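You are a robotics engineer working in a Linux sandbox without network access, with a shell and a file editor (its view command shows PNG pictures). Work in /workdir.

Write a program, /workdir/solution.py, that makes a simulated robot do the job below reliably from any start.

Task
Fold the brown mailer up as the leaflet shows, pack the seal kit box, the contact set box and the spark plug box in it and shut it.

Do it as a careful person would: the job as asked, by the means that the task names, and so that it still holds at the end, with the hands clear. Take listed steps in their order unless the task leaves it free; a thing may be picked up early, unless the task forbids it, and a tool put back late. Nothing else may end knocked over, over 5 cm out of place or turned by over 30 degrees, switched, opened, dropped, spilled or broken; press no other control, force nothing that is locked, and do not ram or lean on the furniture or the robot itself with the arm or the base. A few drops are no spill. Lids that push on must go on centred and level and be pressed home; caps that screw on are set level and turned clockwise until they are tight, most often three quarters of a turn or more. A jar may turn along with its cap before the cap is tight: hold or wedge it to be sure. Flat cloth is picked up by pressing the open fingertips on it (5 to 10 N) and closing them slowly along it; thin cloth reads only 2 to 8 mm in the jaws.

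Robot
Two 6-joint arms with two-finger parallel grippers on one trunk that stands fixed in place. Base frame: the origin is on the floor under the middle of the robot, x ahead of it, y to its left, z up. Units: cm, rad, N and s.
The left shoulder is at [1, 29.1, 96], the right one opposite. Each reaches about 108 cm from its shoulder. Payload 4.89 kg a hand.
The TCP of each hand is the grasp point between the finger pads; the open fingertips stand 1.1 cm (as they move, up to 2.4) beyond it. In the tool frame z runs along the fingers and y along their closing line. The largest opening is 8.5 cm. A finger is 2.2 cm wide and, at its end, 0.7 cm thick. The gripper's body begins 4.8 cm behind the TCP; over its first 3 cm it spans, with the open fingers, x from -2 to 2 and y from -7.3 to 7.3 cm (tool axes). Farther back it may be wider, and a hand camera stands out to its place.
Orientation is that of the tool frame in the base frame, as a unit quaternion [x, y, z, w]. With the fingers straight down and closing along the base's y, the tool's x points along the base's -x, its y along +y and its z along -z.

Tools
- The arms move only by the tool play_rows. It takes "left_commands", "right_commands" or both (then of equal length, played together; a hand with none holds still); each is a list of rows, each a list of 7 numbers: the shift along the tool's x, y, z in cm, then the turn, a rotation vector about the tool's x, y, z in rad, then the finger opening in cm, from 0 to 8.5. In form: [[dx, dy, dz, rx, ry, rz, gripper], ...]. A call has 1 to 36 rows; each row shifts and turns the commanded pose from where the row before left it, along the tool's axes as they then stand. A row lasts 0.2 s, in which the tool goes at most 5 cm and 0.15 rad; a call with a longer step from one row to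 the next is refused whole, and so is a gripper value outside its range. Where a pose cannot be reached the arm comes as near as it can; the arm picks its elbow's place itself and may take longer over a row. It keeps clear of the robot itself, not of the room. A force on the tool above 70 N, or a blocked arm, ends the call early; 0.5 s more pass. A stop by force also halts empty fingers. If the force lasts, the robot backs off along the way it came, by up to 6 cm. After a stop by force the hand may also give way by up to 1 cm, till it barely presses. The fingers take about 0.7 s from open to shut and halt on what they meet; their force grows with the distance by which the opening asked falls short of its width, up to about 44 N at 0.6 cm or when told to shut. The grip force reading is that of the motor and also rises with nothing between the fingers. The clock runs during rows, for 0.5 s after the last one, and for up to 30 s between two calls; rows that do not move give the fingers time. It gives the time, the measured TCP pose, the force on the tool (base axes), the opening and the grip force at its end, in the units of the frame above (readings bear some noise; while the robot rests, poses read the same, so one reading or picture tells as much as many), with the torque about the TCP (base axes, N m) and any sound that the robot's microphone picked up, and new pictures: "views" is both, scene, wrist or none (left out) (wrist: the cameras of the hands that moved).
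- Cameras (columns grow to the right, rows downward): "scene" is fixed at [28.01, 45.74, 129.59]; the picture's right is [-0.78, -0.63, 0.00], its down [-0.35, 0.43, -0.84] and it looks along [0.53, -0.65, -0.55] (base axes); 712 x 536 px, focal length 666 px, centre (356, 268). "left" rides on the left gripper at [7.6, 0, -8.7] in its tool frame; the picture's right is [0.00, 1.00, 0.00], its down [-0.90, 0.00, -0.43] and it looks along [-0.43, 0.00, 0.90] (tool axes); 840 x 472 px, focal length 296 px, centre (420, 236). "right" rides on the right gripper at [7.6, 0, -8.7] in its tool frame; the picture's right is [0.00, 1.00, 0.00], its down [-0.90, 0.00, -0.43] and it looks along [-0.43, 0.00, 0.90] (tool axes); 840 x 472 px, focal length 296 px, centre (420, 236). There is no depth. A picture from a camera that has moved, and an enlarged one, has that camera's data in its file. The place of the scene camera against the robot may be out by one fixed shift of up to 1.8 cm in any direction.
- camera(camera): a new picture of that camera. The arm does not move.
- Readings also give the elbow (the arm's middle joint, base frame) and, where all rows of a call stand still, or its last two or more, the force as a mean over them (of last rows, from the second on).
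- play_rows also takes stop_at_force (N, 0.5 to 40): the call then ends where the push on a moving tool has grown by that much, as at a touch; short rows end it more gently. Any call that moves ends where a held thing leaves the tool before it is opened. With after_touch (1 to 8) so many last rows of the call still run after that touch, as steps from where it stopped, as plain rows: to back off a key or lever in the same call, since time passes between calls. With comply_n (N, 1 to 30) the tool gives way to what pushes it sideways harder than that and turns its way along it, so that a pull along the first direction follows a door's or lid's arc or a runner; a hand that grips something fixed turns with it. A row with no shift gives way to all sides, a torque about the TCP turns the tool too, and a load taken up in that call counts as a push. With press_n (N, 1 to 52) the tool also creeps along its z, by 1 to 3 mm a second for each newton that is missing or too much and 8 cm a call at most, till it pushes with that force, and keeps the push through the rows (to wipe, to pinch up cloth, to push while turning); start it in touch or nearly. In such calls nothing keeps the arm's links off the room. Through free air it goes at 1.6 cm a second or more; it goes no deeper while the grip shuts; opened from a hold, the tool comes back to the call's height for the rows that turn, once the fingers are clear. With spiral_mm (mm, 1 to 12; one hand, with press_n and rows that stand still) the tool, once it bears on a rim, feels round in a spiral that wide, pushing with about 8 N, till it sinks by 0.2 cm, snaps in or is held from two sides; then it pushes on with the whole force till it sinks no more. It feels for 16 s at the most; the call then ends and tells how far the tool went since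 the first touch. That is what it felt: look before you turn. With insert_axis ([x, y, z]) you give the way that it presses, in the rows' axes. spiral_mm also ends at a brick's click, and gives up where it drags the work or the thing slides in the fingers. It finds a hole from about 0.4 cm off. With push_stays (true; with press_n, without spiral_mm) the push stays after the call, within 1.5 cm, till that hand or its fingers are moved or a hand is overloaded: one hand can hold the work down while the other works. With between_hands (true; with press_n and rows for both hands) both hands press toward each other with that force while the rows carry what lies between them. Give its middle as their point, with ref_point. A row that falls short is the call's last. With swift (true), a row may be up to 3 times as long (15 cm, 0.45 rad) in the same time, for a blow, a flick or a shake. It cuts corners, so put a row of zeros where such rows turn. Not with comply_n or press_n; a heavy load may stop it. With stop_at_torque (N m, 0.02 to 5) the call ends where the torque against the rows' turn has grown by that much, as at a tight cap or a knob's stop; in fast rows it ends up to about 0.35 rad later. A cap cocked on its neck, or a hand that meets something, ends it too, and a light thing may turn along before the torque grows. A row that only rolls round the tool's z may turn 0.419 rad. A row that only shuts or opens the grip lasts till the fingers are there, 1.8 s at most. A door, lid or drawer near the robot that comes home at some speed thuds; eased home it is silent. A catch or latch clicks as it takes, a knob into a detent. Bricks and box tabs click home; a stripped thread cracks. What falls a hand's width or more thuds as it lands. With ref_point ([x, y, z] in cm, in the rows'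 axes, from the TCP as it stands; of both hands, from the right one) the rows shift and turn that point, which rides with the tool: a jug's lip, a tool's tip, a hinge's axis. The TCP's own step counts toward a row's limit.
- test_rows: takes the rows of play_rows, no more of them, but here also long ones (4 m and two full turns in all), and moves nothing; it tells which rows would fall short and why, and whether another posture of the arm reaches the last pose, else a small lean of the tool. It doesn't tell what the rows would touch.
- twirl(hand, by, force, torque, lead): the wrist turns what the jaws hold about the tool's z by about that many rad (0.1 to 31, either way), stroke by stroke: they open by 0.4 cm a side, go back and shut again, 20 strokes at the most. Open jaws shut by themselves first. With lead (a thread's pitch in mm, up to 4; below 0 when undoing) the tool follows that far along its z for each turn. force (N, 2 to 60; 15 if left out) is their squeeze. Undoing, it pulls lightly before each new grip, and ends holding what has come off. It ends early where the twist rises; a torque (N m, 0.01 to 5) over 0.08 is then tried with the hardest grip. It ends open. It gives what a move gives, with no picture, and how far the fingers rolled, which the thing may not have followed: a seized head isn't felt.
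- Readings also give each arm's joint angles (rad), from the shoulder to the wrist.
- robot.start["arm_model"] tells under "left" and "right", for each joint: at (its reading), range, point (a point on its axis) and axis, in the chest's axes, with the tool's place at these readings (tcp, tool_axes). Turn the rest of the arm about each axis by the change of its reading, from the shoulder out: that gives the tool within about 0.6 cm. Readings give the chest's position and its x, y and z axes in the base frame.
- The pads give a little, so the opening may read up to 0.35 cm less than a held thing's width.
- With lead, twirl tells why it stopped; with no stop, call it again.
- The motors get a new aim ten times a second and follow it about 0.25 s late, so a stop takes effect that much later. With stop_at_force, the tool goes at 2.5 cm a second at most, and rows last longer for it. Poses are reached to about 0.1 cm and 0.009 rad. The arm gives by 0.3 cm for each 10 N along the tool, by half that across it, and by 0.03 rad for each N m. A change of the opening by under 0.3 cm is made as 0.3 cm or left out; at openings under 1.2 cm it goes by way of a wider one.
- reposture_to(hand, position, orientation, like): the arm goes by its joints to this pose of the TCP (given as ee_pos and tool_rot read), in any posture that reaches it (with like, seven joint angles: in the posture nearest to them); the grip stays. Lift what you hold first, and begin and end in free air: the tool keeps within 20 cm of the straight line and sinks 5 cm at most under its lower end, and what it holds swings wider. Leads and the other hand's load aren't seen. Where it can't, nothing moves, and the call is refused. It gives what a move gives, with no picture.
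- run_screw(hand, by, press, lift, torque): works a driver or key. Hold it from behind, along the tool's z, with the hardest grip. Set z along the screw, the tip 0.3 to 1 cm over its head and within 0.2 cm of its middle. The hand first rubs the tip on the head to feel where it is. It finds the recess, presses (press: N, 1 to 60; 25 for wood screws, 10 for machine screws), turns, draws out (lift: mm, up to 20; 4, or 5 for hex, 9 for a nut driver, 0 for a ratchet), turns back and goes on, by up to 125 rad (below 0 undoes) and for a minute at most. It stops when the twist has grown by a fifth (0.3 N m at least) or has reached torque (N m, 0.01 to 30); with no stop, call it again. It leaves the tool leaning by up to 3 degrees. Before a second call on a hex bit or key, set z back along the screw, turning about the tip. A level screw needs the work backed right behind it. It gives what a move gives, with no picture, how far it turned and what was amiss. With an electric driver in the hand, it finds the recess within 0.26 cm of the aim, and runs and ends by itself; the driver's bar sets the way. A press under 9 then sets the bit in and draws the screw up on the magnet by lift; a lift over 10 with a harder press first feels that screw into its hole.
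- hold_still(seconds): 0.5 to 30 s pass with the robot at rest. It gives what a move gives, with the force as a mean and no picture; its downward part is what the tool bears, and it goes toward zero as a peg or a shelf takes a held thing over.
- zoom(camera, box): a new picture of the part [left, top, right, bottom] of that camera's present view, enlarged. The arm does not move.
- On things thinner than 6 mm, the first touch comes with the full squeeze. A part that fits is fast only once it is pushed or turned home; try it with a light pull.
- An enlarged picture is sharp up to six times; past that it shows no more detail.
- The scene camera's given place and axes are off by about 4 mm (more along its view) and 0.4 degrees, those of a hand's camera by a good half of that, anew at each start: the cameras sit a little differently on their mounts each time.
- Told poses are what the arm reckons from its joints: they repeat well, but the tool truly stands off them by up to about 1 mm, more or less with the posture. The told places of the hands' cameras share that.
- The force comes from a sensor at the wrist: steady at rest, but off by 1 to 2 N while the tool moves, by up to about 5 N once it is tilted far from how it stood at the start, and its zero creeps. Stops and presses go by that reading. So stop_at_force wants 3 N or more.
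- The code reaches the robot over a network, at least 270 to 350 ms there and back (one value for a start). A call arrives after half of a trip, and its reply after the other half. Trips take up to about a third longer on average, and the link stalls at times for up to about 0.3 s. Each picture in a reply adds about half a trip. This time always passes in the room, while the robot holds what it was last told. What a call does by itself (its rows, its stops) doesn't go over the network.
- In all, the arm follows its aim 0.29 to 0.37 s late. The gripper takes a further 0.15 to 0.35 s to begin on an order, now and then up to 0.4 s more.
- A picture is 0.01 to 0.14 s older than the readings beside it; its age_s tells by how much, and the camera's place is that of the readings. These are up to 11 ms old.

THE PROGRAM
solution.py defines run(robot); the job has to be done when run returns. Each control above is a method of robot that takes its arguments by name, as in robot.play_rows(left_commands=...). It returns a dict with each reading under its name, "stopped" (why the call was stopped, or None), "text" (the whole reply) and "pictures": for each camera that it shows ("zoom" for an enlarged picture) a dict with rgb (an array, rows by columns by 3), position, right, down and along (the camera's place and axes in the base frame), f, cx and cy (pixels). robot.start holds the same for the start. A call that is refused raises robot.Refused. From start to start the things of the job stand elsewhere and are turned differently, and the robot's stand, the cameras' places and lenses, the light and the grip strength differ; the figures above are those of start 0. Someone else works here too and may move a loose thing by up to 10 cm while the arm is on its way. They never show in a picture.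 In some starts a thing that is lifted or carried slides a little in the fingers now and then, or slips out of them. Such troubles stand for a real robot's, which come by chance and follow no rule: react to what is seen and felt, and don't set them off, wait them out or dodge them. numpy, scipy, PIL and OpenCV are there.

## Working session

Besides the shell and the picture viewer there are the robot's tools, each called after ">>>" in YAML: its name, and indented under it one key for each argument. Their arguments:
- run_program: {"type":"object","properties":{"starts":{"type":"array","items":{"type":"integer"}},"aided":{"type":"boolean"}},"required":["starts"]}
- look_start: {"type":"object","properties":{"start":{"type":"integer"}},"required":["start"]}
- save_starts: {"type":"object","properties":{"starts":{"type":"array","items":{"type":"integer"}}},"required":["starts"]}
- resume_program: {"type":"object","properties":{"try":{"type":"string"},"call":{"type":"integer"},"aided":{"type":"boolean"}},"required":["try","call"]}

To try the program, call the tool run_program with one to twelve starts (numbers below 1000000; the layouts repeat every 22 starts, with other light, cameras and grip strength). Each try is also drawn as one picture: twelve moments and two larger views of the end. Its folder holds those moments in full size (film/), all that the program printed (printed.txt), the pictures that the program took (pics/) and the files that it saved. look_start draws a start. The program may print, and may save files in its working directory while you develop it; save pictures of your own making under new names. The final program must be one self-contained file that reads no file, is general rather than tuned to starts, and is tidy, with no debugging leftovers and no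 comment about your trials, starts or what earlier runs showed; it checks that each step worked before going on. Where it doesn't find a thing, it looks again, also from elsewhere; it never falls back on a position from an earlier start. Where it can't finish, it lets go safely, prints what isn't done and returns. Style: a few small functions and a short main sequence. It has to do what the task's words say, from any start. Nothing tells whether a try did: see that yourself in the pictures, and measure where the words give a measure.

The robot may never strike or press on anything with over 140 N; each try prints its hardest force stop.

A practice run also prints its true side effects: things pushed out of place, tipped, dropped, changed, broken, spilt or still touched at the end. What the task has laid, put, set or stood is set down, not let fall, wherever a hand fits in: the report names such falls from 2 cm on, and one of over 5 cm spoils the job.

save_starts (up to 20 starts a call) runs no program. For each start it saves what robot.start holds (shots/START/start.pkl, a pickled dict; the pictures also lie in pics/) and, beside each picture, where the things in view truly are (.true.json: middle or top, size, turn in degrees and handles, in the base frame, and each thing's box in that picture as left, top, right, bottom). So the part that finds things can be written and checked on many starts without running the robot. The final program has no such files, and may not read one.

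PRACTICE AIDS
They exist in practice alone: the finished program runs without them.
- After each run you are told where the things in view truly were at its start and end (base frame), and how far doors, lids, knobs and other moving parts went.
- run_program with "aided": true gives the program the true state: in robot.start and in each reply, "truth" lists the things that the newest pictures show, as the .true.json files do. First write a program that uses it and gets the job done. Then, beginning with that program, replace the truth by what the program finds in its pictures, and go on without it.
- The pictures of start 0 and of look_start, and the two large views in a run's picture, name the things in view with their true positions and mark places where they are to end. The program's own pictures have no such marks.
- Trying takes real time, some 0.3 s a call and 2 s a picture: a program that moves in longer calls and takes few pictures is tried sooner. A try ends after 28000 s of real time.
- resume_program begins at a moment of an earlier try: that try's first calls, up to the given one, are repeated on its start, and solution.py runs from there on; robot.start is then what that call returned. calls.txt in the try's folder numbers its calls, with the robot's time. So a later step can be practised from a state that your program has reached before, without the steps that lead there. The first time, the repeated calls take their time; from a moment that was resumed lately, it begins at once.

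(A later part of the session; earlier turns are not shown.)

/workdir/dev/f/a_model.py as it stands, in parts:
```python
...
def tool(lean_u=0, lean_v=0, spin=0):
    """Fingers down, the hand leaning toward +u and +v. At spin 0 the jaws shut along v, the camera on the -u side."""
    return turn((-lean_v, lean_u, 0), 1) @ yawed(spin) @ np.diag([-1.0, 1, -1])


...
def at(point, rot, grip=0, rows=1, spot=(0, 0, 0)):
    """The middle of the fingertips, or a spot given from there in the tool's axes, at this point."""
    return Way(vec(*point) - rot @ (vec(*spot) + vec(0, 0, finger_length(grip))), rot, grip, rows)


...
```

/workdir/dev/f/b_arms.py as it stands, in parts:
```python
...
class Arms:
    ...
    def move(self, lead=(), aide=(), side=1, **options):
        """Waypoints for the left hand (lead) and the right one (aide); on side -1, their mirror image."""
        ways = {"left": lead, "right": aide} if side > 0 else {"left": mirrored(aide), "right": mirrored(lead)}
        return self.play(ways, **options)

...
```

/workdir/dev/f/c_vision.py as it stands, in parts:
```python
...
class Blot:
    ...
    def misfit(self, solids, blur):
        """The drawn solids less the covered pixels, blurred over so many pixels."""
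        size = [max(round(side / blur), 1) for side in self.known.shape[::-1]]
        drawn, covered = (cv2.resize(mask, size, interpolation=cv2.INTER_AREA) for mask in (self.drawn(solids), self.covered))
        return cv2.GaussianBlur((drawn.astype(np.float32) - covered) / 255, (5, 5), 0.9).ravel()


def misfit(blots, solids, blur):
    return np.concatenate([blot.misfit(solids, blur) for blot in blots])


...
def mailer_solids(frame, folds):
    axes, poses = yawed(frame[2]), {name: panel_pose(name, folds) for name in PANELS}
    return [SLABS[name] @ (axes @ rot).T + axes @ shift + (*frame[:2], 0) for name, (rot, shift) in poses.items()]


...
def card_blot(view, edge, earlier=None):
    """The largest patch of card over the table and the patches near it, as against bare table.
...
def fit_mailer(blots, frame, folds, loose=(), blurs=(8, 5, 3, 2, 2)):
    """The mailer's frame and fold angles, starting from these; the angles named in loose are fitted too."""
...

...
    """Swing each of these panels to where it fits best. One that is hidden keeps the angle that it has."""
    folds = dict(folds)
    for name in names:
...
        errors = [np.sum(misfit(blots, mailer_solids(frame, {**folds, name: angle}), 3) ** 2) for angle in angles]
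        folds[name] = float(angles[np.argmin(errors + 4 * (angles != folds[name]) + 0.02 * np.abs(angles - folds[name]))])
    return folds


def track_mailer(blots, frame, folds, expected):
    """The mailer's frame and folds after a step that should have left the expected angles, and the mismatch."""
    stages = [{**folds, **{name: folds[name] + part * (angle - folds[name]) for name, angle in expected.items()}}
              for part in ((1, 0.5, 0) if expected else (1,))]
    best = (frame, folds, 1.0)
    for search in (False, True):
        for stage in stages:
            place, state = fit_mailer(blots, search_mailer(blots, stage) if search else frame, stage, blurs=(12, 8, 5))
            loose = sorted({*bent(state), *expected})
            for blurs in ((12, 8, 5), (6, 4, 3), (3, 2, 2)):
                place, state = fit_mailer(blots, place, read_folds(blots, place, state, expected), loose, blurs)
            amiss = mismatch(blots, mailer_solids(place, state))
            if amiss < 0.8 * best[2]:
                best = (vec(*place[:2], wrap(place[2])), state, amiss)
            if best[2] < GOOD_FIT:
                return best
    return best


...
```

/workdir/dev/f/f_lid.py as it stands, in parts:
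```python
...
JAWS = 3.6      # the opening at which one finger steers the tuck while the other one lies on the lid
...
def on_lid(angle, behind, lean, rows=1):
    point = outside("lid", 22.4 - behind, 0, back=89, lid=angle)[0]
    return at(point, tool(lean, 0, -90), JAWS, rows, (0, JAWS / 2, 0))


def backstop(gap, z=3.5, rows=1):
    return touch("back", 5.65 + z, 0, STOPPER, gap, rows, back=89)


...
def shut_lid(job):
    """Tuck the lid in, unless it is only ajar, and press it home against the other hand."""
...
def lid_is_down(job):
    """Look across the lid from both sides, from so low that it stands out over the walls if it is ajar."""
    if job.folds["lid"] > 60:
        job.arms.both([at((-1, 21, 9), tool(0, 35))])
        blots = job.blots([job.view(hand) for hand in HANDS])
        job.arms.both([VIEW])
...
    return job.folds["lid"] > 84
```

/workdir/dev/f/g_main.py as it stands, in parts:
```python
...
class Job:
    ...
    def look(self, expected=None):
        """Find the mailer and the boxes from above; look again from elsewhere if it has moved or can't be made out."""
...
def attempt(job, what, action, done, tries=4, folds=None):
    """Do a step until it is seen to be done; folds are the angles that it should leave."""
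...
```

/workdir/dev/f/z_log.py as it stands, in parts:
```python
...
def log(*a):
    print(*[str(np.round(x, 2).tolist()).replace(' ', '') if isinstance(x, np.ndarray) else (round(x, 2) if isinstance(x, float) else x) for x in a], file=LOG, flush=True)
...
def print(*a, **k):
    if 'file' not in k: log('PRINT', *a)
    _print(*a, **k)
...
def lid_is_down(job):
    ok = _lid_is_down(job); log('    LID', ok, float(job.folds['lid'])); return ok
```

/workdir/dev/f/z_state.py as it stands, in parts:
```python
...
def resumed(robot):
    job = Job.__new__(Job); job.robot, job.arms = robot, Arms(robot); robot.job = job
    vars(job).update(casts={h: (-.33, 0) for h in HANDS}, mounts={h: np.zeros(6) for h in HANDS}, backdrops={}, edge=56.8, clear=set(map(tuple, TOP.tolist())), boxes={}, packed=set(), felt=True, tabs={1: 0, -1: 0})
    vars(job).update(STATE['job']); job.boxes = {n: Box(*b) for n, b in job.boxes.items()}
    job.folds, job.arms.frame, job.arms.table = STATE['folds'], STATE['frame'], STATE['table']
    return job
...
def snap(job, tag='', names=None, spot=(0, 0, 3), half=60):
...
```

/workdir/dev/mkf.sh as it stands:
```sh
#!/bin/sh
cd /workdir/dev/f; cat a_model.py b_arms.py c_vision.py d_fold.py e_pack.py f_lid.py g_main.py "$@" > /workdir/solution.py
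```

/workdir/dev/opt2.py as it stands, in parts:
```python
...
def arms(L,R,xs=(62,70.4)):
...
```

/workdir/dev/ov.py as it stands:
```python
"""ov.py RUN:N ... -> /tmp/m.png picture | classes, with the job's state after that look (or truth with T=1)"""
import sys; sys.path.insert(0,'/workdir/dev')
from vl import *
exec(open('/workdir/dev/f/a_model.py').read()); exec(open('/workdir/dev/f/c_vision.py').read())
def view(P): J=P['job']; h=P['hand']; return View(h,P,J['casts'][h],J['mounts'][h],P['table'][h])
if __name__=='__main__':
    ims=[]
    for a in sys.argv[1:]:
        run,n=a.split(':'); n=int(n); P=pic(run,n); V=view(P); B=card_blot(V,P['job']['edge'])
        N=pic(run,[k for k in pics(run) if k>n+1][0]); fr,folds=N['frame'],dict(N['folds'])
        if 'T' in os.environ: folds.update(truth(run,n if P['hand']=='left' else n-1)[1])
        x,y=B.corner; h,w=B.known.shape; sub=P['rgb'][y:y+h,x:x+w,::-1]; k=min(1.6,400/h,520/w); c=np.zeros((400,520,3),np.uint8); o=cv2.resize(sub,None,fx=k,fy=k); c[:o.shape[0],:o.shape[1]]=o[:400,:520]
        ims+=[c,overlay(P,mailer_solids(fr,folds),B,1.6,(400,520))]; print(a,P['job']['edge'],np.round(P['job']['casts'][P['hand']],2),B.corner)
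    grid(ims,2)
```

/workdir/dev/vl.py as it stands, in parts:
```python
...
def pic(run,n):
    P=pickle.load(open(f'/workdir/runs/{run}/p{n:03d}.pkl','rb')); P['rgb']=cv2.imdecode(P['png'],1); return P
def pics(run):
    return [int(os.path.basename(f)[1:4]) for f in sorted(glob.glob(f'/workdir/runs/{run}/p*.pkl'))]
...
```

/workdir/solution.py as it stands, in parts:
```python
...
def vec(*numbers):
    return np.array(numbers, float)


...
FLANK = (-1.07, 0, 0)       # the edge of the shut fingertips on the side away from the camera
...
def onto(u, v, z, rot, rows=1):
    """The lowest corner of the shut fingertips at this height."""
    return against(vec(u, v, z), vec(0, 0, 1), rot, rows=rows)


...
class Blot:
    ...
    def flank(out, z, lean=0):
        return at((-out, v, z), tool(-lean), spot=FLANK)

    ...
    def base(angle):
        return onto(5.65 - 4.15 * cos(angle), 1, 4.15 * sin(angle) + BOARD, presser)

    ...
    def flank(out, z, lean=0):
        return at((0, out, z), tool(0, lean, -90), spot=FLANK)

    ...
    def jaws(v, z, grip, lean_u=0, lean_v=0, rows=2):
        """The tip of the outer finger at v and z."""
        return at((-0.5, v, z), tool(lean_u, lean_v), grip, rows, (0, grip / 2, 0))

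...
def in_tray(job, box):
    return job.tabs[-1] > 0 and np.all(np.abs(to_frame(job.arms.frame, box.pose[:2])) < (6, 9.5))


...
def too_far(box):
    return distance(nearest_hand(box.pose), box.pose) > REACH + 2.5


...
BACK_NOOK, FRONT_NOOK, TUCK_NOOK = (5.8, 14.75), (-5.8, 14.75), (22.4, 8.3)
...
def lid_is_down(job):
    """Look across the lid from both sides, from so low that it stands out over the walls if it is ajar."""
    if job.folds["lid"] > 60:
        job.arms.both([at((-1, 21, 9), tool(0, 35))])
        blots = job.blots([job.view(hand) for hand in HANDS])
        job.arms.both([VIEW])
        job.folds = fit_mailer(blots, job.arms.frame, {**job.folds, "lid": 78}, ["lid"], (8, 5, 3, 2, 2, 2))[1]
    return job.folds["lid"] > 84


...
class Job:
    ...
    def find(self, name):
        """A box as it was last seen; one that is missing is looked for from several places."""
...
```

```bash
cd /workdir/dev/f; python3 - <<'E'
import re
p='c_vision.py'; s=open(p).read()
old=s[s.index('def read_folds'):s.index('def track_mailer')]
new='''def read_folds(blots, frame, folds, names, choices=range(-40, 101, 10)):
    """Swing each of these panels to where it fits best. One that is hidden keeps the angle that it has."""
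    folds = dict(folds)
    for name in names:
        angles = np.r_[folds[name], choices]
        errors = [np.sum(misfit(blots, mailer_solids(frame, {**folds, name: angle}), 3) ** 2) for angle in angles]
        folds[name] = float(angles[np.argmin(errors + 4 * (angles != folds[name]) + 0.02 * np.abs(angles - folds[name]))])
    return folds


'''
s=s.replace(old,new); open(p,'w').write(s)
p='f_lid.py'; s=open(p).read()
s=s.replace('''job.folds = fit_mailer(blots, job.arms.frame, {**job.folds, "lid": 78}, ["lid"], (8, 5, 3, 2, 2, 2))[1]''','''job.folds = read_folds(blots, job.arms.frame, {**job.folds, "lid": 90}, ["lid"], range(60, 90, 3))''')
open(p,'w').write(s)
E
cat > /tmp/l4.py <<'E'
import sys; sys.path.insert(0,'/workdir/dev')
from ov import *
for run in sys.argv[1:]:
    run=os.path.basename(run); ns=pics(run)[-2:]; Ps=[pic(run,n) for n in ns]
    if 'lid_is' not in Ps[0]['where']: continue
    Bs=[card_blot(view(P),P['job']['edge']) for P in Ps]; fr,folds=Ps[0]['frame'],Ps[0]['folds']
    print(run, read_folds(Bs,fr,{**folds,'lid':90},['lid'],range(60,90,3))['lid'])
E
python3 /tmp/l4.py /workdir/runs/04[3-6]*
```

```text
Traceback (most recent call last):
  File "/tmp/l4.py", line 5, in <module>
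    if 'lid_is' not in Ps[0]['where']: continue
                       ~~^^^
IndexError: list index out of range
```

```bash
cd /workdir; python3 /tmp/l4.py /workdir/runs/04[56]*; cd dev; grep -n "lid\|tuck_in\|LID" ../runs/046_start329/log.txt | tail -30 | cut -c1-220; tail -25 ../runs/046_start329/calls.txt | cut -c1-140; df -h /workdir | tail -1
```

```text
045_start310 90.0
045_start316 90.0
045_start325 90.0
045_start328 90.0
046_start312 90.0
046_start313 90.0
046_start315 90.0
046_start318 90.0
046_start319 90.0
046_start322 90.0
046_start326 90.0
046_start329 90.0
100:    SEE True [61.89,3.92,-1.38] amiss 0.0011 front=72 back=66 lid=-18 frontE=91 backE=89 frontER=90 backER=88 (1s)
124:    SEE True [61.97,3.81,-1.03] amiss 0.0033 front=89 back=90 lid=-18 frontE=91 backE=90 outer=90 top=90 inner=90 frontER=90 backER=87 (1s)
147:    SEE True [62.11,3.52,-0.6] amiss 0.0025 front=88 back=93 lid=-20 frontE=91 backE=90 outer=90 top=90 inner=90 frontER=90 backER=89 outerR=91 topR=90 innerR=90 (1s)
164:    SEE True [61.87,3.49,-0.92] amiss 0.0103 front=88 back=93 lid=-22 frontE=91 backE=90 outer=90 top=90 inner=90 frontER=90 backER=89 outerR=91 topR=90 innerR=90 (3s)
165:    err [-0.13,-0.21,0.08] lid:-15(true) wing:9(true)
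168:    SEE True [62.08,3.54,-0.61] amiss 0.0025 front=88 back=93 lid=-19 frontE=91 backE=90 outer=90 top=89 inner=90 frontER=90 backER=89 outerR=91 topR=89 innerR=90 (1s)
185:    SEE True [61.89,3.44,-0.92] amiss 0.0109 front=90 back=93 lid=-21 frontE=91 backE=90 outer=90 top=89 inner=90 frontER=90 backER=89 outerR=91 topR=89 innerR=90 (4s)
186:    err [-0.11,-0.26,0.08] lid:-15(true) wing:9(true)
190:    SEE True [62.09,3.54,-0.58] amiss 0.0032 front=88 back=93 lid=-19 frontE=91 backE=90 outer=90 top=89 inner=90 frontER=90 backER=89 outerR=90 topR=89 innerR=90 (1s)
206:    SEE True [62.07,3.54,-0.61] amiss 0.0035 front=88 back=92 lid=-19 frontE=91 backE=90 outer=90 top=89 inner=90 frontER=90 backER=89 outerR=90 topR=88 innerR=90 (1s)
209:    SEE True [62.06,3.57,-0.71] amiss 0.0029 front=88 back=92 lid=-18 frontE=91 backE=90 outer=89 top=91 inner=90 frontER=90 backER=89 outerR=90 topR=88 innerR=90 (1s)
215:    SEE True [62.28,1.6,0.87] amiss 0.0041 front=88 back=93 lid=-20 frontE=91 backE=90 outer=90 top=91 inner=90 frontER=90 backER=89 outerR=91 topR=87 innerR=90 (1s)
231:    SEE True [62.25,1.78,0.35] amiss 0.0029 front=89 back=93 lid=-21 frontE=91 backE=90 outer=92 top=91 inner=90 frontER=90 backER=89 outerR=89 topR=87 innerR=90 (1s)
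237:    SEE True [62.28,1.59,0.86] amiss 0.0037 front=88 back=93 lid=-20 frontE=91 backE=90 outer=90 top=91 inner=90 frontER=90 backER=89 outerR=91 topR=87 innerR=90 (1s)
254:    SEE True [62.46,1.54,1.31] amiss 0.0025 front=88 back=92 lid=-22 tuck=57 frontE=91 backE=90 wing=61 outer=91 top=91 inner=90 frontER=90 backER=89 wingR=61 outerR=90 topR=86 innerR=90 (1s)
256:    LID False -22.48
257:276 tuck_in:12 t637 L [7.9,17.2,13.6] F[0,-1,-4] g3.01/0 R [8.1,-17.2,13.7] F[3,1,1] g3.01/0 
258:279 tuck_in:13 t640 L [7.6,11.7,12.9] F[0,-1,-5] g3.01/0 R [7.8,-11.7,13.0] F[4,0,1] g3.01/0 
259:280 tuck_in:14 t642 L [7.6,8.3,12.9] F[0,1,-4] g3.01/0 R [7.7,-8.3,13.1] F[4,-1,2] g3.04/1 
260:281 tuck_in:15 t648 L [0.4,8.7,8.0] F[1,-2,0] g3.04/2 R [0.5,-8.8,8.1] F[1,-1,1] g3.01/0 
261:282 tuck_in:17 t653 L [-2.4,0.0,14.4] F[0,0,0] g3.60/0 R F[3,0,3] g3.04/1 
262:283 tuck_in:19 t655 L [-4.3,0.0,11.6] F[0,0,2] g3.60/0 R F[2,0,2] g3.01/0 
263:284 tuck_in:20 t660 L F[0,-1,2] g3.60/0 R [6.6,-0.1,3.6] F[1,1,0] 
264:285 tuck_in:21 t664 L [-3.4,0.0,8.0] F[-3,0,3] g3.65/2 R F[4,1,0] 
265:286 shut_lid:8 t667 L [-5.3,0.1,5.8] F[1,1,8] g3.65/1 R F[1,1,0] 
266:287 shut_lid:9 t671 L [-6.2,20.1,15.9] F[-1,0,0] R [10.1,-18.1,14.0] F[0,0,0] 
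268:    SEE True [62.22,1.58,2.34] amiss 0.0011 front=89 back=93 lid=90 tuck=90 frontE=91 backE=90 wing=89 outer=90 top=91 inner=90 frontER=90 backER=89 wingR=89 outerR=90 topR=90 innerR=90 (1s)
270:291 lid_is_down:3 t678 L [-1.2,21.1,8.9] F[0,0,-1] R [-0.9,-21.1,9.1] F[1,1,1] 
271:294 lid_is_down:5 t682 L [-3.1,22.1,24.9] F[-1,-1,-1] R [-2.9,-22.0,25.0] F[-1,0,0] 
272:    LID True 84.96
270 621.6 s play_rows
271 624.0 s play_rows
272 626.9 s play_rows
273 629.6 s play_rows
274 629.9 s camera
275 630.5 s camera
276 637.3 s play_rows
277 637.6 s camera
278 638.2 s camera
279 640.0 s play_rows
280 642.3 s play_rows
281 647.9 s play_rows
282 653.0 s play_rows
283 655.1 s play_rows
284 660.3 s play_rows
285 664.0 s play_rows
286 666.9 s play_rows
287 671.1 s play_rows
288 673.2 s play_rows
289 673.6 s camera
290 674.1 s camera
291 677.6 s play_rows
292 677.9 s camera
293 678.5 s camera
294 681.5 s play_rows
/dev/vda        252G  7.2G   74G   9% /
```

```bash
cd /workdir/dev; python3 mkres.py 046_start329 276; cat > f/z_res.py <<'E'


def _run(robot):
    job = resumed(robot); arms = job.arms; job.backdrops = {}
    arms.move([on_lid(76, 2.2, -10), on_lid(79, 2, 0)], step=0.5, swing=0.1)
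    arms.move([at((-5.5, 0, 12), tool(0, 0, -90), JAWS, 4), at((-6, 20, 16), tool())],
              [backstop(2.5, 5, 3), at((10, -18, 14), tool(0, -10, 45))])
    folds = {"lid": 90, "wing": 89, "wing_r": 89, "tuck": 90}
    job.look(folds); snap(job, 'ajar')
    attempt(job, "shut the lid", lambda: (snap(job, 'before'), shut_lid(job), snap(job, 'after')), lambda: lid_is_down(job), folds=folds)
    log('press again on the shut lid')
    job.folds['lid'] = 80; shut_lid(job); job.look(folds); lid_is_down(job); snap(job, 'again')
E
./mkf.sh z_log.py z_state.py z_res.py
```

```text
_in_place2:1 277 [62.45720967  1.53515826  1.31395559] {'left': np.float64(73.95), 'right': np.float64(74.04)}
```

>>> resume_program:
  try: "046_start329"
  call: 285
  aided: true

```text
start 329: the program ran to its end; ended at 746 s after 40 calls; force stops 0; side effects: none; picture: runs/047_start329/film.png
truly, at the start (base frame, cm): brown mailer middle [66.4, 9.0, 74.1], turned -118.0 degrees; seal kit box middle [75.1, -22.5, 74.9], turned 73.0 degrees; brown mailer inside top [66.7, 8.8, 74.3], turned -118.0 degrees; contact set box middle [94.6, -28.6, 74.9], turned -62.0 degrees; spark plug box middle [90.0, 29.6, 75.1], turned -96.0 degrees; brown mailer front wall middle [58.8, 12.9, 74.1], turned to 0.0 degrees (shut 90.0, open 0.0); brown mailer left front ear middle [64.5, 23.5, 74.1], turned to -0.0 degrees (shut 90.0, open 0.0); brown mailer right front ear middle [53.3, 2.3, 74.1], turned to -0.0 degrees (shut 90.0, open 0.0); brown mailer left outer wall middle [72.3, 20.2, 74.1], turned to -0.0 degrees (shut 90.0, open 0.0); brown mailer left wall top middle [73.8, 23.1, 74.1], turned to 0.0 degrees (shut 90.0, open 0.0); brown mailer right inner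 wall middle [57.4, -8.0, 74.1], turned to 0.0 degrees (shut 90.0, open 0.0); brown mailer right outer wall middle [60.4, -2.3, 74.1], turned to -0.0 degrees (shut 90.0, open 0.0); brown mailer left inner wall middle [75.3, 25.9, 74.1], turned to 0.0 degrees (shut 90.0, open 0.0); brown mailer right wall top middle [58.9, -5.2, 74.1], turned to 0.0 degrees (shut 90.0, open 0.0); brown mailer back wall middle [73.9, 5.0, 74.1], turned to -0.0 degrees (shut 90.0, open 0.0); brown mailer left back ear middle [79.4, 15.6, 74.1], turned to 0.0 degrees (shut 90.0, open 0.0)
truly, at the end (base frame, cm): brown mailer middle [62.3, 1.6, 74.1], turned -89.0 degrees; brown mailer left wall top middle [62.1, 11.1, 79.9], turned to 93.2 degrees (shut 90.0, open 0.0); brown mailer right wall top middle [62.4, -7.9, 79.9], turned to 93.7 degrees (shut 90.0, open 0.0); brown mailer left outer wall middle [62.1, 11.4, 77.1], turned to 89.5 degrees (shut 90.0, open 0.0); brown mailer left lid wing middle [62.1, 10.3, 77.6], turned to 88.9 degrees (shut 90.0, open 0.0); brown mailer right outer wall middle [62.5, -8.3, 77.1], turned to 89.5 degrees (shut 90.0, open 0.0); brown mailer right lid wing middle [62.5, -7.2, 77.6], turned to 88.9 degrees (shut 90.0, open 0.0); brown mailer left inner wall middle [62.1, 10.7, 77.1], turned to 86.0 degrees (shut 90.0, open 0.0); brown mailer right inner wall middle [62.4, -7.6, 77.1], turned to 85.6 degrees (shut 90.0, open 0.0); brown mailer left back ear middle [65.2, 11.2, 76.9], turned to 89.5 degrees (shut 90.0, open 0.0); brown mailer lid middle [62.3, 1.6, 79.7], turned to 91.2 degrees (shut 90.0, open 0.0); brown mailer front wall middle [56.6, 1.5, 77.0], turned to 89.2 degrees (shut 90.0, open 0.0); brown mailer tuck flap middle [56.9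, 1.5, 76.9], turned to 88.3 degrees (shut 90.0, open 0.0); brown mailer back wall middle [67.8, 1.7, 77.1], turned to 91.2 degrees (shut 90.0, open 0.0)
truly, parts that move: brown mailer front wall turns from 90 (shut) to 0 (open) degrees: 0 at the start, 0 to 159.8 on the way, 89.2 at the end; brown mailer left front ear turns from 90 (shut) to 0 (open) degrees: -0 at the start, -72.9 to 172 on the way, 89.5 at the end; brown mailer right front ear turns from 90 (shut) to 0 (open) degrees: -0 at the start, -73.7 to 169.9 on the way, 89.5 at the end; brown mailer left outer wall turns from 90 (shut) to 0 (open) degrees: -0 at the start, -0 to 90.9 on the way, 89.5 at the end; brown mailer left wall top turns from 90 (shut) to 0 (open) degrees: 0 at the start, 0 to 95 on the way, 93.2 at the end; brown mailer right inner wall turns from 90 (shut) to 0 (open) degrees: 0 at the start, 0 to 107.5 on the way, 85.6 at the end; brown mailer right outer wall turns from 90 (shut) to 0 (open) degrees: -0 at the start, -0 to 90.4 on the way, 89.5 at the end; brown mailer left inner wall turns from 90 (shut) to 0 (open) degrees: 0 at the start, 0 to 111.2 on the way, 86 at the end
```

```bash
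cd /workdir/runs/047_start329; cut -c1-230 log.txt; ls
```

```text
1 _run:2 t666 L [-4.7,0.1,7.8] F[-1,0,1] g3.60/0 R F[1,1,0] 
2 _run:3 t670 L [-6.0,20.1,15.8] F[0,-1,0] R [9.9,-18.0,14.0] F[0,1,0] 
3 _park2:0 t672 L [-2.5,22.1,24.8] F[0,0,0] R [-3.6,-21.9,25.0] F[-1,0,0] 
    SEE True [62.43,1.49,1.4] amiss 0.0071 front=91 back=93 lid=90 tuck=90 frontE=91 backE=90 wing=89 outer=87 top=89 inner=90 frontER=90 backER=89 wingR=89 outerR=88 topR=87 innerR=90 (10s)
    err [0.03,-0.11,0.4] top_r:94(true)
   ajar [62.4,1.6,1.0] tuck=100 back=91 lid=77 front=89 wing_r=89 wing=89 inner_r=86 top_r=94 top=93 outer_r=90 outer=90 inner=86
7 lid_is_down:3 t687 L [-0.9,21.1,8.9] F[0,-1,-2] R [-1.0,-21.0,9.1] F[1,0,0] 
10 lid_is_down:5 t691 L [-2.9,22.2,24.9] F[-1,0,0] R [-3.1,-22.0,25.0] F[-1,0,-1] 
    LID False 78.0
   before [62.4,1.6,1.0] tuck=100 back=91 lid=77 front=89 wing_r=89 wing=89 inner_r=86 top_r=94 top=93 outer_r=90 outer=90 inner=86
12 shut_lid:6 t695 L [-2.9,0.1,10.8] F[0,0,0] g3.60/0 R [12.0,-18.0,12.0] F[0,1,1] 
15 shut_lid:7 t699 L F[0,0,0] g3.60/0 R [6.6,0.1,3.6] F[2,1,-1] 
16 shut_lid:8 t703 L [-5.0,0.1,5.8] F[-1,0,5] g3.65/0 R F[2,0,-1] 
17 shut_lid:9 t707 L [-5.9,20.1,16.0] F[-1,0,0] R [10.0,-18.0,14.0] F[-1,0,-1] 
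   after [62.3,1.6,1.0] tuck=88 back=91 lid=91 front=89 wing_r=89 wing=89 inner_r=86 top_r=94 top=93 outer_r=90 outer=90 front_ear=90 front_ear_r=90 inner=86
19 _park2:0 t710 L [-2.4,22.1,25.0] F[0,-1,0] R [-3.6,-21.8,25.0] F[-1,0,-1] 
    SEE True [62.36,1.5,1.3] amiss 0.0014 front=92 back=93 lid=90 tuck=90 frontE=91 backE=90 wing=89 outer=90 top=89 inner=90 frontER=90 backER=89 wingR=89 outerR=90 topR=88 innerR=90 (1s)
    err [0.06,-0.1,0.3] 
22 lid_is_down:3 t715 L [-0.9,21.2,9.0] F[0,0,-1] R [-1.0,-21.0,9.0] F[1,0,0] 
25 lid_is_down:5 t718 L [-3.0,22.1,25.0] F[0,0,-1] R [-3.1,-21.9,25.0] F[-1,0,-1] 
    LID True 90.0
press again on the shut lid
26 shut_lid:6 t722 L [-2.8,0.1,10.9] F[0,1,0] g3.60/0 R [11.9,-18.0,12.0] F[0,1,0] 
29 shut_lid:7 t726 L F[-1,0,0] g3.60/0 R [6.6,0.0,3.5] F[2,0,1] 
30 shut_lid:8 t730 L [-4.9,0.1,5.8] F[-1,1,4] g3.60/0 R F[1,0,1] 
31 shut_lid:9 t735 L [-5.9,20.1,16.1] F[0,0,0] R [10.0,-17.9,14.0] F[0,0,0] 
32 _park2:0 t737 L [-2.4,22.1,25.1] F[0,0,0] R [-3.5,-21.8,24.9] F[-2,0,-1] 
    SEE True [62.32,1.5,1.23] amiss 0.0015 front=93 back=93 lid=90 tuck=90 frontE=91 backE=90 wing=89 outer=90 top=88 inner=90 frontER=90 backER=89 wingR=89 outerR=90 topR=88 innerR=90 (1s)
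    err [0.02,-0.1,0.23] 
35 lid_is_down:3 t742 L [-1.0,21.0,9.0] F[0,0,-2] R [-1.0,-21.0,9.1] F[0,0,0] 
38 lid_is_down:5 t746 L [-3.0,22.1,24.9] F[-1,0,0] R [-3.0,-22.0,25.1] F[-1,-1,0] 
    LID True 90.0
   again [62.3,1.6,1.0] tuck=88 back=91 lid=91 front=89 wing_r=89 wing=89 inner_r=86 top_r=94 top=93 outer_r=90 outer=90 inner=86 back_ear=90
calls.txt
film
film.png
log.txt
p004.pkl
p005.pkl
p008.pkl
p009.pkl
p013.pkl
p014.pkl
p020.pkl
p021.pkl
p023.pkl
p024.pkl
p027.pkl
p028.pkl
p033.pkl
p034.pkl
p036.pkl
p037.pkl
pics
printed.txt
snaps.png
solution.py
t006.pkl
t011.pkl
t018.pkl
t039.pkl
```

View /workdir/runs/047_start329/snaps.png

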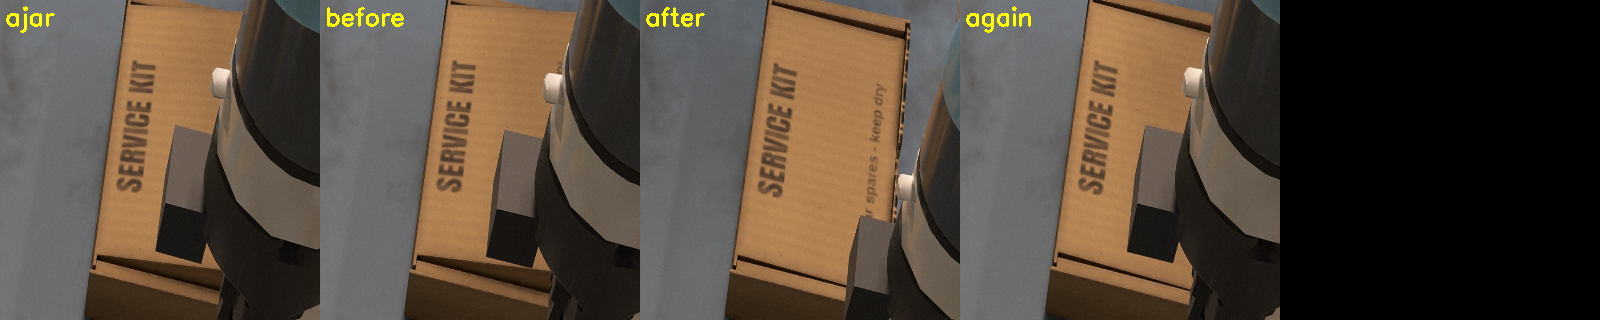

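```bash
cd /workdir/dev; cp -r f f_bak047; ./mkf.sh; cd ..; wc solution.py; awk 'length>130{print FILENAME": "FNR": "length}' solution.py; python3 -m pyflakes solution.py 2>&1 | head; grep -n "truth\|pickle\|open(\|imwrite\|start [0-9]" solution.py; python3 - <<'E'
import ast,re
s=open('/workdir/solution.py').read(); t=ast.parse(s)
names=[]
for n in ast.walk(t):
    if isinstance(n,(ast.FunctionDef,ast.ClassDef)): names.append(n.name)
for n in t.body:
    if isinstance(n,ast.Assign):
        for tg in n.targets:
            for x in ast.walk(tg):
                if isinstance(x,ast.Name): names.append(x.id)
for n in sorted(set(names)):
    if len(re.findall(r'\b'+n+r'\b',s))<2: print('unused',n)
print(sorted(((n.end_lineno-n.lineno+1,n.name) for n in ast.walk(t) if isinstance(n,ast.FunctionDef)),reverse=True)[:10])
E
```

```text
 1358  8689 68263 solution.py
solution.py: 397: 131
solution.py: 465: 131
solution.py: 1055: 132
python3.13: No module named pyflakes
unused run
[(37, 'roll_side'), (32, 'start_walls'), (32, 'crease_flaps'), (28, 'pick'), (26, 'follow'), (24, 'fold_ears'), (23, 'tuck_in'), (22, 'slide_blank'), (21, 'panels'), (20, 'fold_back_wall')]
```

```bash
cd /workdir; awk 'length>120{print FNR": "length": "$0}' solution.py
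```

```text
151: 121:     return [onto(u, v, height + 0.8, rot), onto(u, v, height, rot, 2), onto(u - 0.12 * depth, v, height - depth, rot, 2)]
319: 128:         self.told = vec(*picture["position"]) - (0, 0, table), np.array([picture[k] for k in ("right", "down", "along")], float)
328: 124:         self.colours["yellow"] &= morph(full_yellow, cv2.MORPH_DILATE, 41)      # green in the card's shade is a dull yellow
379: 126:         drawn, covered = (cv2.resize(mask, size, interpolation=cv2.INTER_AREA) for mask in (self.drawn(solids), self.covered))
389: 128:     return float(np.sum(misfit(blots, solids, blur) ** 2) * blur ** 2 / max(sum(np.count_nonzero(b.covered) for b in blots), 1))
397: 131:         slopes = np.array([errors(x + nudge, blur) - errors(x - nudge, blur) for nudge in np.diag(nudges)]) / (2 * nudges[:, None])
458: 130:     return state(refine(lambda x, blur: misfit(blots, mailer_solids(*state(x)), blur), [*frame, *(folds[name] for name in loose)],
465: 131:         places = np.concatenate([blot.view.ground(np.argwhere(mask)[::7, ::-1] + blot.corner) for blot, mask in zip(blots, masks)])
483: 122:         folds[name] = float(angles[np.argmin(errors + 4 * (angles != folds[name]) + 0.02 * np.abs(angles - folds[name]))])
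580: 125:     arms.move([flank(edge - 0.3, 0.1), flank(edge - 0.65, 0.5, 12), flank(edge - 1.1, 1.1, 28), flank(edge - 1.75, 1.7, 41)],
611: 124:     arms.move(aide=[onto(10.1, v, 2, holder), onto(8, 1, 7, tool(18, -28, 45)), onto(4.5, 1, 6, presser), base(55)], step=2)
624: 123:         return at(vec(5.65 + 15.1 * cos(angle) + behind, 11.3, 15.1 * sin(angle)) + lifter[:, 2] * 2.6, lifter, spot=FLANK)
737: 126:     arms.move([jaws(10.2, 4.3, 4.1, 0, 40), jaws(10.3, 4.2, 4.1, 0, 20), jaws(10.4, 3.8, 4.1)], side=side, step=1, swing=0.08)
861: 122:         if np.any((np.abs(u) < 7.5) & (np.abs(v) < 24) | (u > -14) & (u < 29.5) & (np.abs(v) < np.where(u < 11, 19, 15))):
912: 130:     return in_tray(job, box) and u.min() > -5.1 and np.abs(v).max() < 8.5 and (abs(final) < 1 or np.min(v * np.sign(final)) > 2.1)
952: 122:     job.expect(arms.play({hand: [onto(*start, 1.2, rot)]}, step=0.25, stop_at_force=3), f"the {name} is not where it was")
960: 122:     """Get a fingertip in between the mailer's side and a box, easing the mailer off if need be, and push the box away."""
1020: 125:                 plans.append((slack > 0, limit if slack > 0 else 0, corner == BACK_NOOK and slack > 0, slack, nooks, frames))
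1055: 132:         job.expect(arms.play({hand: [at((0, 6 * side, -3), tool())]}, frame, step=0.25, stop_at_force=4), "no table under the hand")
1160: 121:     arms.move([on_lid(76, 2.2, -10), on_lid(80, 2, 0), on_lid(86, 1.8, 3), on_lid(94.5, 1.8, 3, 3)], step=0.5, swing=0.1)
1216: 122:         """Take the mailer's place and folds from these views; expected are the angles that the last step should leave."""
1313: 122:     attempt(job, what, action, lambda: all(job.folds[name] > angle - slack for name, angle in folds.items()), folds=folds)
1322: 121:                 lambda: not in_the_way(outline(job.find(name)), job.arms.frame, goal) and not too_far(job.find(name)), 5)
```

```bash
cd /workdir/dev; cp ../solution.py /tmp/before.py; python3 - <<'E'
import glob
R=[
('''onto(u, v, height, rot, 2), onto(u - 0.12 * depth, v, height - depth, rot, 2)]''','''onto(u, v, height, rot, 2),
            onto(u - 0.12 * depth, v, height - depth, rot, 2)]'''),
('''self.told = vec(*picture["position"]) - (0, 0, table), np.array([picture[k] for k in ("right", "down", "along")], float)''',
 '''self.told = (vec(*picture["position"]) - (0, 0, table),
                     np.array([picture[k] for k in ("right", "down", "along")], float))'''),
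('''cv2.MORPH_DILATE, 41)      # green in the card's shade is a dull yellow''','''cv2.MORPH_DILATE, 41)      # green in the card's shade is dull yellow'''),
('''interpolation=cv2.INTER_AREA) for mask in''','''interpolation=cv2.INTER_AREA)
                          for mask in'''),
('''* blur ** 2 / max(sum(np.count_nonzero(b.covered) for b in blots), 1))''','''* blur ** 2
                 / max(sum(np.count_nonzero(b.covered) for b in blots), 1))'''),
('''errors(x - nudge, blur) for nudge in np.diag''','''errors(x - nudge, blur)
                           for nudge in np.diag'''),
('''blur), [*frame, *(folds[name] for name in loose)],''','''blur),
                        [*frame, *(folds[name] for name in loose)],'''),
('''+ blot.corner) for blot, mask in zip(blots, masks)])''','''+ blot.corner)
                                 for blot, mask in zip(blots, masks)])'''),
('''(angles != folds[name]) + 0.02 *''','''(angles != folds[name])
                                             + 0.02 *'''),
('''flank(edge - 0.65, 0.5, 12), flank(edge - 1.1, 1.1, 28), flank(edge - 1.75, 1.7, 41)],
              side=side''','''flank(edge - 0.65, 0.5, 12), flank(edge - 1.1, 1.1, 28),
               flank(edge - 1.75, 1.7, 41)], side=side'''),
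('''presser), base(55)], step=2)''','''presser), base(55)],
              step=2)'''),
('''+ lifter[:, 2] * 2.6, lifter, spot=FLANK)''','''+ lifter[:, 2] * 2.6,
                  lifter, spot=FLANK)'''),
('''jaws(10.4, 3.8, 4.1)], side=side, step=1, swing=0.08)''','''jaws(10.4, 3.8, 4.1)],
              side=side, step=1, swing=0.08)'''),
('''(np.abs(v) < 24) | (u > -14)''','''(np.abs(v) < 24)
                  | (u > -14)'''),
('''return in_tray(job, box) and u.min() > -5.1 and np.abs(v).max() < 8.5 and (abs(final) < 1 or np.min(v * np.sign(final)) > 2.1)''',
 '''return (in_tray(job, box) and u.min() > -5.1 and np.abs(v).max() < 8.5
            and (abs(final) < 1 or np.min(v * np.sign(final)) > 2.1))'''),
('''stop_at_force=3), f"the {name} is not where it was")''','''stop_at_force=3),
               f"the {name} is not where it was")'''),
('''"""Get a fingertip in between the mailer's side and a box, easing the mailer off if need be, and push the box away."""''',
 '''"""Get a fingertip between the mailer's side and a box, easing the mailer off if need be, and push the box away."""'''),
('''corner == BACK_NOOK and slack > 0, slack, nooks, frames))''','''corner == BACK_NOOK and slack > 0, slack,
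                              nooks, frames))'''),
('''stop_at_force=4), "no table under the hand")''','''stop_at_force=4),
                   "no table under the hand")'''),
('''on_lid(94.5, 1.8, 3, 3)], step=0.5, swing=0.1)''','''on_lid(94.5, 1.8, 3, 3)],
              step=0.5, swing=0.1)'''),
('''expected are the angles that the last step should leave."""''','''expected are the angles that a step should leave."""'''),
('''for name, angle in folds.items()), folds=folds)''','''for name, angle in folds.items()),
            folds=folds)'''),
('''job.arms.frame, goal) and not too_far(job.find(name)), 5)''','''job.arms.frame, goal) and not too_far(job.find(name)),
                tries=5)'''),
]
files=sorted(glob.glob('f/[a-g]_*.py')); S={p:open(p).read() for p in files}
for a,b in R:
    hits=[p for p in files if a in S[p]]; assert len(hits)==1 and S[hits[0]].count(a)==1,(a,hits)
    S[hits[0]]=S[hits[0]].replace(a,b)
for p in files: open(p,'w').write(S[p])
E
./mkf.sh; cd ..; awk 'length>120{print FNR": "length": "$0}' solution.py; python3 - <<'E'
import ast,difflib
a,b=(ast.unparse(ast.parse(open(p).read())).split('\n') for p in ('/tmp/before.py','/workdir/solution.py'))
print('\n'.join(l[:200] for l in difflib.unified_diff(a,b,n=0,lineterm='')))
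E
md5sum solution.py
```

```text
330: 122:         self.colours["yellow"] &= morph(full_yellow, cv2.MORPH_DILATE, 41)      # green in the card's shade is dull yellow
--- 
+++ 
@@ -813 +813 @@
-    """Get a fingertip in between the mailer's side and a box, easing the mailer off if need be, and push the box away."""
+    """Get a fingertip between the mailer's side and a box, easing the mailer off if need be, and push the box away."""
@@ -1030 +1030 @@
-        """Take the mailer's place and folds from these views; expected are the angles that the last step should leave."""
+        """Take the mailer's place and folds from these views; expected are the angles that a step should leave."""
@@ -1132 +1132 @@
-        attempt(job, f'move the {name} out of the way', lambda: put_aside(job, name, goal), lambda: not in_the_way(outline(job.find(name)), job.arms.frame, goal) and (not too_far(job.find(name))), 5)
+        attempt(job, f'move the {name} out of the way', lambda: put_aside(job, name, goal), lambda: not in_the_way(outline(job.find(name)), job.arms.frame, goal) and (not too_far(job.find(name))), tr
2720999a724445981d274190b346d65c  solution.py
```

```bash
cd /workdir/dev; sed -i "s/41)      # green in the card's shade is dull yellow/41)    # green in the card's shade is dull yellow/" f/c_vision.py; ./mkf.sh; cd ..; awk 'length>120' solution.py | wc -l; md5sum solution.py; python3 -c "print([(s,s%22) for s in range(440,451)])"
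```

```text
0
b9aa8ecc644368c0f2eef74210549325  solution.py
[(440, 0), (441, 1), (442, 2), (443, 3), (444, 4), (445, 5), (446, 6), (447, 7), (448, 8), (449, 9), (450, 10)]
```

>>> run_program:
  starts: [440,441,442,443,444,445,446,447,448,449,450]

```text
start 440: the program ran to its end; ended at 652 s after 272 calls; force stops 0; side effects: none; picture: runs/048_start440/film.png
truly, at the start (base frame, cm): brown mailer middle [67.4, -10.3, 74.1], turned -86.0 degrees; seal kit box middle [81.0, -29.7, 74.9], turned 86.0 degrees; brown mailer inside top [67.8, -10.3, 74.3], turned -86.0 degrees; contact set box middle [88.4, -34.7, 74.9], turned -65.0 degrees; spark plug box middle [85.9, 17.5, 75.1], turned -126.0 degrees; brown mailer left inner wall middle [66.1, 8.8, 74.1], turned to 0.0 degrees (shut 90.0, open 0.0); brown mailer left wall top middle [66.3, 5.7, 74.1], turned to 0.0 degrees (shut 90.0, open 0.0); brown mailer left outer wall middle [66.6, 2.4, 74.1], turned to -0.0 degrees (shut 90.0, open 0.0); brown mailer left front ear middle [58.2, 1.1, 74.1], turned to -0.0 degrees (shut 90.0, open 0.0); brown mailer left back ear middle [75.0, 2.2, 74.1], turned to 0.0 degrees (shut 90.0, open 0.0); brown mailer right front ear middle [59.7, -22.8, 74.1], turned to -0.0 degrees (shut 90.0, open 0.0); brown mailer right inner wall middle [68.6, -29.4, 74.1], turned to 0.0 degrees (shut 90.0, open 0.0); brown mailer right wall top middle [68.4, -26.2, 74.1], turned to 0.0 degrees (shut 90.0, open 0.0); brown mailer right outer wall middle [68.2, -23.0, 74.1], turned to -0.0 degrees (shut 90.0, open 0.0); brown mailer left lid wing middle [83.7, 1.6, 74.1], turned to 0.0 degrees (shut 90.0, open 0.0); brown mailer front wall middle [58.9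, -10.8, 74.1], turned to 0.0 degrees (shut 90.0, open 0.0)
truly, at the end (base frame, cm): brown mailer left wall top middle [65.4, 5.0, 79.9], turned to 93.5 degrees (shut 90.0, open 0.0); brown mailer right wall top middle [65.8, -14.1, 79.9], turned to 93.8 degrees (shut 90.0, open 0.0); brown mailer left outer wall middle [65.4, 5.3, 77.1], turned to 89.5 degrees (shut 90.0, open 0.0); brown mailer left lid wing middle [65.5, 4.2, 77.6], turned to 88.9 degrees (shut 90.0, open 0.0); brown mailer right outer wall middle [65.8, -14.4, 77.1], turned to 89.5 degrees (shut 90.0, open 0.0); brown mailer right lid wing middle [65.8, -13.3, 77.6], turned to 88.9 degrees (shut 90.0, open 0.0); brown mailer left inner wall middle [65.4, 4.6, 77.1], turned to 85.8 degrees (shut 90.0, open 0.0); brown mailer right inner wall middle [65.8, -13.7, 77.1], turned to 85.5 degrees (shut 90.0, open 0.0); brown mailer lid middle [65.7, -4.6, 79.7], turned to 91.1 degrees (shut 90.0, open 0.0); brown mailer front wall middle [59.9, -4.7, 77.0], turned to 89.1 degrees (shut 90.0, open 0.0); brown mailer tuck flap middle [60.2, -4.7, 76.9], turned to 88.4 degrees (shut 90.0, open 0.0); brown mailer back wall middle [71.2, -4.5, 77.1], turned to 91.3 degrees (shut 90.0, open 0.0)
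truly, parts that move: brown mailer left inner wall turns from 90 (shut) to 0 (open) degrees: 0 at the start, 0 to 110.9 on the way, 85.8 at the end; brown mailer left wall top turns from 90 (shut) to 0 (open) degrees: 0 at the start, 0 to 95 on the way, 93.5 at the end; brown mailer left outer wall turns from 90 (shut) to 0 (open) degrees: -0 at the start, -0 to 90.8 on the way, 89.5 at the end; brown mailer left front ear turns from 90 (shut) to 0 (open) degrees: -0 at the start, -72.4 to 172 on the way, 89.5 at the end; brown mailer left back ear turns from 90 (shut) to 0 (open) degrees: 0 at the start, -69.1 to 172 on the way, 89.5 at the end; brown mailer right front ear turns from 90 (shut) to 0 (open) degrees: -0 at the start, -72.4 to 169.1 on the way, 89.5 at the end; brown mailer right inner wall turns from 90 (shut) to 0 (open) degrees: 0 at the start, 0 to 107 on the way, 85.5 at the end; brown mailer right wall top turns from 90 (shut) to 0 (open) degrees: 0 at the start, 0 to 99.2 on the way, 93.8 at the end
The mailer is folded, packed and shut.

start 441: the program ran to its end; ended at 616 s after 264 calls; force stops 0; side effects: none; picture: runs/048_start441/film.png
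truly, at the start (base frame, cm): brown mailer middle [66.4, 4.2, 74.1], turned -89.0 degrees; seal kit box middle [85.7, -33.1, 74.9], turned 91.0 degrees; brown mailer inside top [66.8, 4.2, 74.3], turned -89.0 degrees; contact set box middle [81.7, -16.3, 74.9], turned -81.0 degrees; spark plug box middle [91.9, 34.4, 75.1], turned -142.0 degrees; brown mailer left inner wall middle [66.1, 23.4, 74.1], turned to 0.0 degrees (shut 90.0, open 0.0); brown mailer left wall top middle [66.1, 20.2, 74.1], turned to 0.0 degrees (shut 90.0, open 0.0); brown mailer left front ear middle [57.8, 16.1, 74.1], turned to -0.0 degrees (shut 90.0, open 0.0); brown mailer left outer wall middle [66.2, 17.0, 74.1], turned to -0.0 degrees (shut 90.0, open 0.0); brown mailer right inner wall middle [66.7, -14.9, 74.1], turned to 0.0 degrees (shut 90.0, open 0.0); brown mailer right wall top middle [66.6, -11.8, 74.1], turned to 0.0 degrees (shut 90.0, open 0.0); brown mailer right front ear middle [58.1, -7.9, 74.1], turned to -0.0 degrees (shut 90.0, open 0.0); brown mailer right outer wall middle [66.6, -8.5, 74.1], turned to -0.0 degrees (shut 90.0, open 0.0); brown mailer left back ear middle [74.6, 16.3, 74.1], turned to 0.0 degrees (shut 90.0, open 0.0); brown mailer front wall middle [57.8, 4.1, 74.1], turned to -0.0 degrees (shut 90.0, open 0.0); brown mailer right back ear middle [75.0, -7.6, 74.1], turned to 0.0 degrees (shut 90.0, open 0.0)
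truly, at the end (base frame, cm): brown mailer right wall top middle [67.3, -4.9, 79.9], turned to 93.7 degrees (shut 90.0, open 0.0); brown mailer left wall top middle [67.3, 14.1, 79.9], turned to 93.5 degrees (shut 90.0, open 0.0); brown mailer right outer wall middle [67.3, -5.2, 77.1], turned to 89.5 degrees (shut 90.0, open 0.0); brown mailer left outer wall middle [67.3, 14.5, 77.1], turned to 89.5 degrees (shut 90.0, open 0.0); brown mailer right lid wing middle [67.3, -4.1, 77.6], turned to 88.9 degrees (shut 90.0, open 0.0); brown mailer left lid wing middle [67.3, 13.4, 77.6], turned to 88.9 degrees (shut 90.0, open 0.0); brown mailer right inner wall middle [67.3, -4.5, 77.1], turned to 85.6 degrees (shut 90.0, open 0.0); brown mailer left inner wall middle [67.3, 13.8, 77.1], turned to 85.8 degrees (shut 90.0, open 0.0); brown mailer lid middle [67.3, 4.6, 79.7], turned to 91.1 degrees (shut 90.0, open 0.0); brown mailer front wall middle [61.6, 4.6, 77.0], turned to 89.1 degrees (shut 90.0, open 0.0); brown mailer tuck flap middle [61.9, 4.6, 76.9], turned to 88.4 degrees (shut 90.0, open 0.0); brown mailer back wall middle [72.9, 4.6, 77.1], turned to 91.3 degrees (shut 90.0, open 0.0)
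truly, parts that move: brown mailer left inner wall turns from 90 (shut) to 0 (open) degrees: 0 at the start, 0 to 110.6 on the way, 85.8 at the end; brown mailer left wall top turns from 90 (shut) to 0 (open) degrees: 0 at the start, -0.2 to 95.1 on the way, 93.5 at the end; brown mailer left front ear turns from 90 (shut) to 0 (open) degrees: -0 at the start, -72.6 to 172 on the way, 89.5 at the end; brown mailer left outer wall turns from 90 (shut) to 0 (open) degrees: -0 at the start, -0 to 90.5 on the way, 89.5 at the end; brown mailer right inner wall turns from 90 (shut) to 0 (open) degrees: 0 at the start, 0 to 106.8 on the way, 85.6 at the end; brown mailer right wall top turns from 90 (shut) to 0 (open) degrees: 0 at the start, 0 to 98.2 on the way, 93.7 at the end; brown mailer right front ear turns from 90 (shut) to 0 (open) degrees: -0 at the start, -74.5 to 170.5 on the way, 89.5 at the end; brown mailer right outer wall turns from 90 (shut) to 0 (open) degrees: -0 at the start, -0 to 90.4 on the way, 89.5 at the end
The mailer is folded, packed and shut.

start 442: the program ran to its end; ended at 645 s after 272 calls; force stops 0; side effects: none; picture: runs/048_start442/film.png
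truly, at the start (base frame, cm): brown mailer middle [60.0, 0.1, 74.1], turned -102.0 degrees; seal kit box middle [72.0, -22.1, 74.9], turned 155.0 degrees; brown mailer inside top [60.4, 0.0, 74.3], turned -102.0 degrees; contact set box middle [79.0, -34.3, 74.9], turned 170.0 degrees; spark plug box middle [85.4, 29.6, 75.1], turned -104.0 degrees; brown mailer left front ear middle [54.2, 13.5, 74.1], turned to -0.0 degrees (shut 90.0, open 0.0); brown mailer left inner wall middle [64.0, 18.8, 74.1], turned to 0.0 degrees (shut 90.0, open 0.0); brown mailer left wall top middle [63.3, 15.7, 74.1], turned to 0.0 degrees (shut 90.0, open 0.0); brown mailer left outer wall middle [62.6, 12.5, 74.1], turned to -0.0 degrees (shut 90.0, open 0.0); brown mailer front wall middle [51.6, 1.9, 74.1], turned to 0.0 degrees (shut 90.0, open 0.0); brown mailer left back ear middle [70.7, 10.0, 74.1], turned to 0.0 degrees (shut 90.0, open 0.0); brown mailer right inner wall middle [56.0, -18.7, 74.1], turned to 0.0 degrees (shut 90.0, open 0.0); brown mailer right back ear middle [65.7, -13.4, 74.1], turned to 0.0 degrees (shut 90.0, open 0.0); brown mailer right lid wing middle [74.4, -14.1, 74.1], turned to 0.0 degrees (shut 90.0, open 0.0); brown mailer right wall top middle [56.6, -15.6, 74.1], turned to 0.0 degrees (shut 90.0, open 0.0); brown mailer back wall middle [68.3, -1.7, 74.1], turned to -0.0 degrees (shut 90.0, open 0.0)
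truly, at the end (base frame, cm): brown mailer right wall top middle [61.2, -9.1, 79.9], turned to 93.8 degrees (shut 90.0, open 0.0); brown mailer left wall top middle [62.2, 9.9, 79.9], turned to 93.5 degrees (shut 90.0, open 0.0); brown mailer right outer wall middle [61.2, -9.4, 77.1], turned to 89.5 degrees (shut 90.0, open 0.0); brown mailer right lid wing middle [61.2, -8.3, 77.6], turned to 88.9 degrees (shut 90.0, open 0.0); brown mailer left outer wall middle [62.2, 10.2, 77.1], turned to 89.5 degrees (shut 90.0, open 0.0); brown mailer left lid wing middle [62.1, 9.1, 77.6], turned to 88.9 degrees (shut 90.0, open 0.0); brown mailer right inner wall middle [61.2, -8.7, 77.1], turned to 85.5 degrees (shut 90.0, open 0.0); brown mailer left inner wall middle [62.1, 9.5, 77.1], turned to 85.8 degrees (shut 90.0, open 0.0); brown mailer lid middle [61.7, 0.4, 79.7], turned to 91.1 degrees (shut 90.0, open 0.0); brown mailer front wall middle [56.0, 0.7, 77.0], turned to 89.1 degrees (shut 90.0, open 0.0); brown mailer tuck flap middle [56.3, 0.7, 76.9], turned to 88.5 degrees (shut 90.0, open 0.0); brown mailer back wall middle [67.2, 0.1, 77.1], turned to 91.3 degrees (shut 90.0, open 0.0)
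truly, parts that move: brown mailer left front ear turns from 90 (shut) to 0 (open) degrees: -0 at the start, -72.1 to 172 on the way, 89.5 at the end; brown mailer left inner wall turns from 90 (shut) to 0 (open) degrees: 0 at the start, 0 to 110.5 on the way, 85.8 at the end; brown mailer left wall top turns from 90 (shut) to 0 (open) degrees: 0 at the start, 0 to 95 on the way, 93.5 at the end; brown mailer left outer wall turns from 90 (shut) to 0 (open) degrees: -0 at the start, -0 to 90.6 on the way, 89.5 at the end; brown mailer front wall turns from 90 (shut) to 0 (open) degrees: 0 at the start, 0 to 159.8 on the way, 89.1 at the end; brown mailer left back ear turns from 90 (shut) to 0 (open) degrees: 0 at the start, -69.7 to 172 on the way, 89.5 at the end; brown mailer right inner wall turns from 90 (shut) to 0 (open) degrees: 0 at the start, 0 to 107.2 on the way, 85.5 at the end; brown mailer right back ear turns from 90 (shut) to 0 (open) degrees: 0 at the start, -69.7 to 163.4 on the way, 89.5 at the end
The mailer is folded, packed and shut.

start 443: the program ran to its end; ended at 656 s after 286 calls; force stops 0; side effects: none; picture: runs/048_start443/film.png
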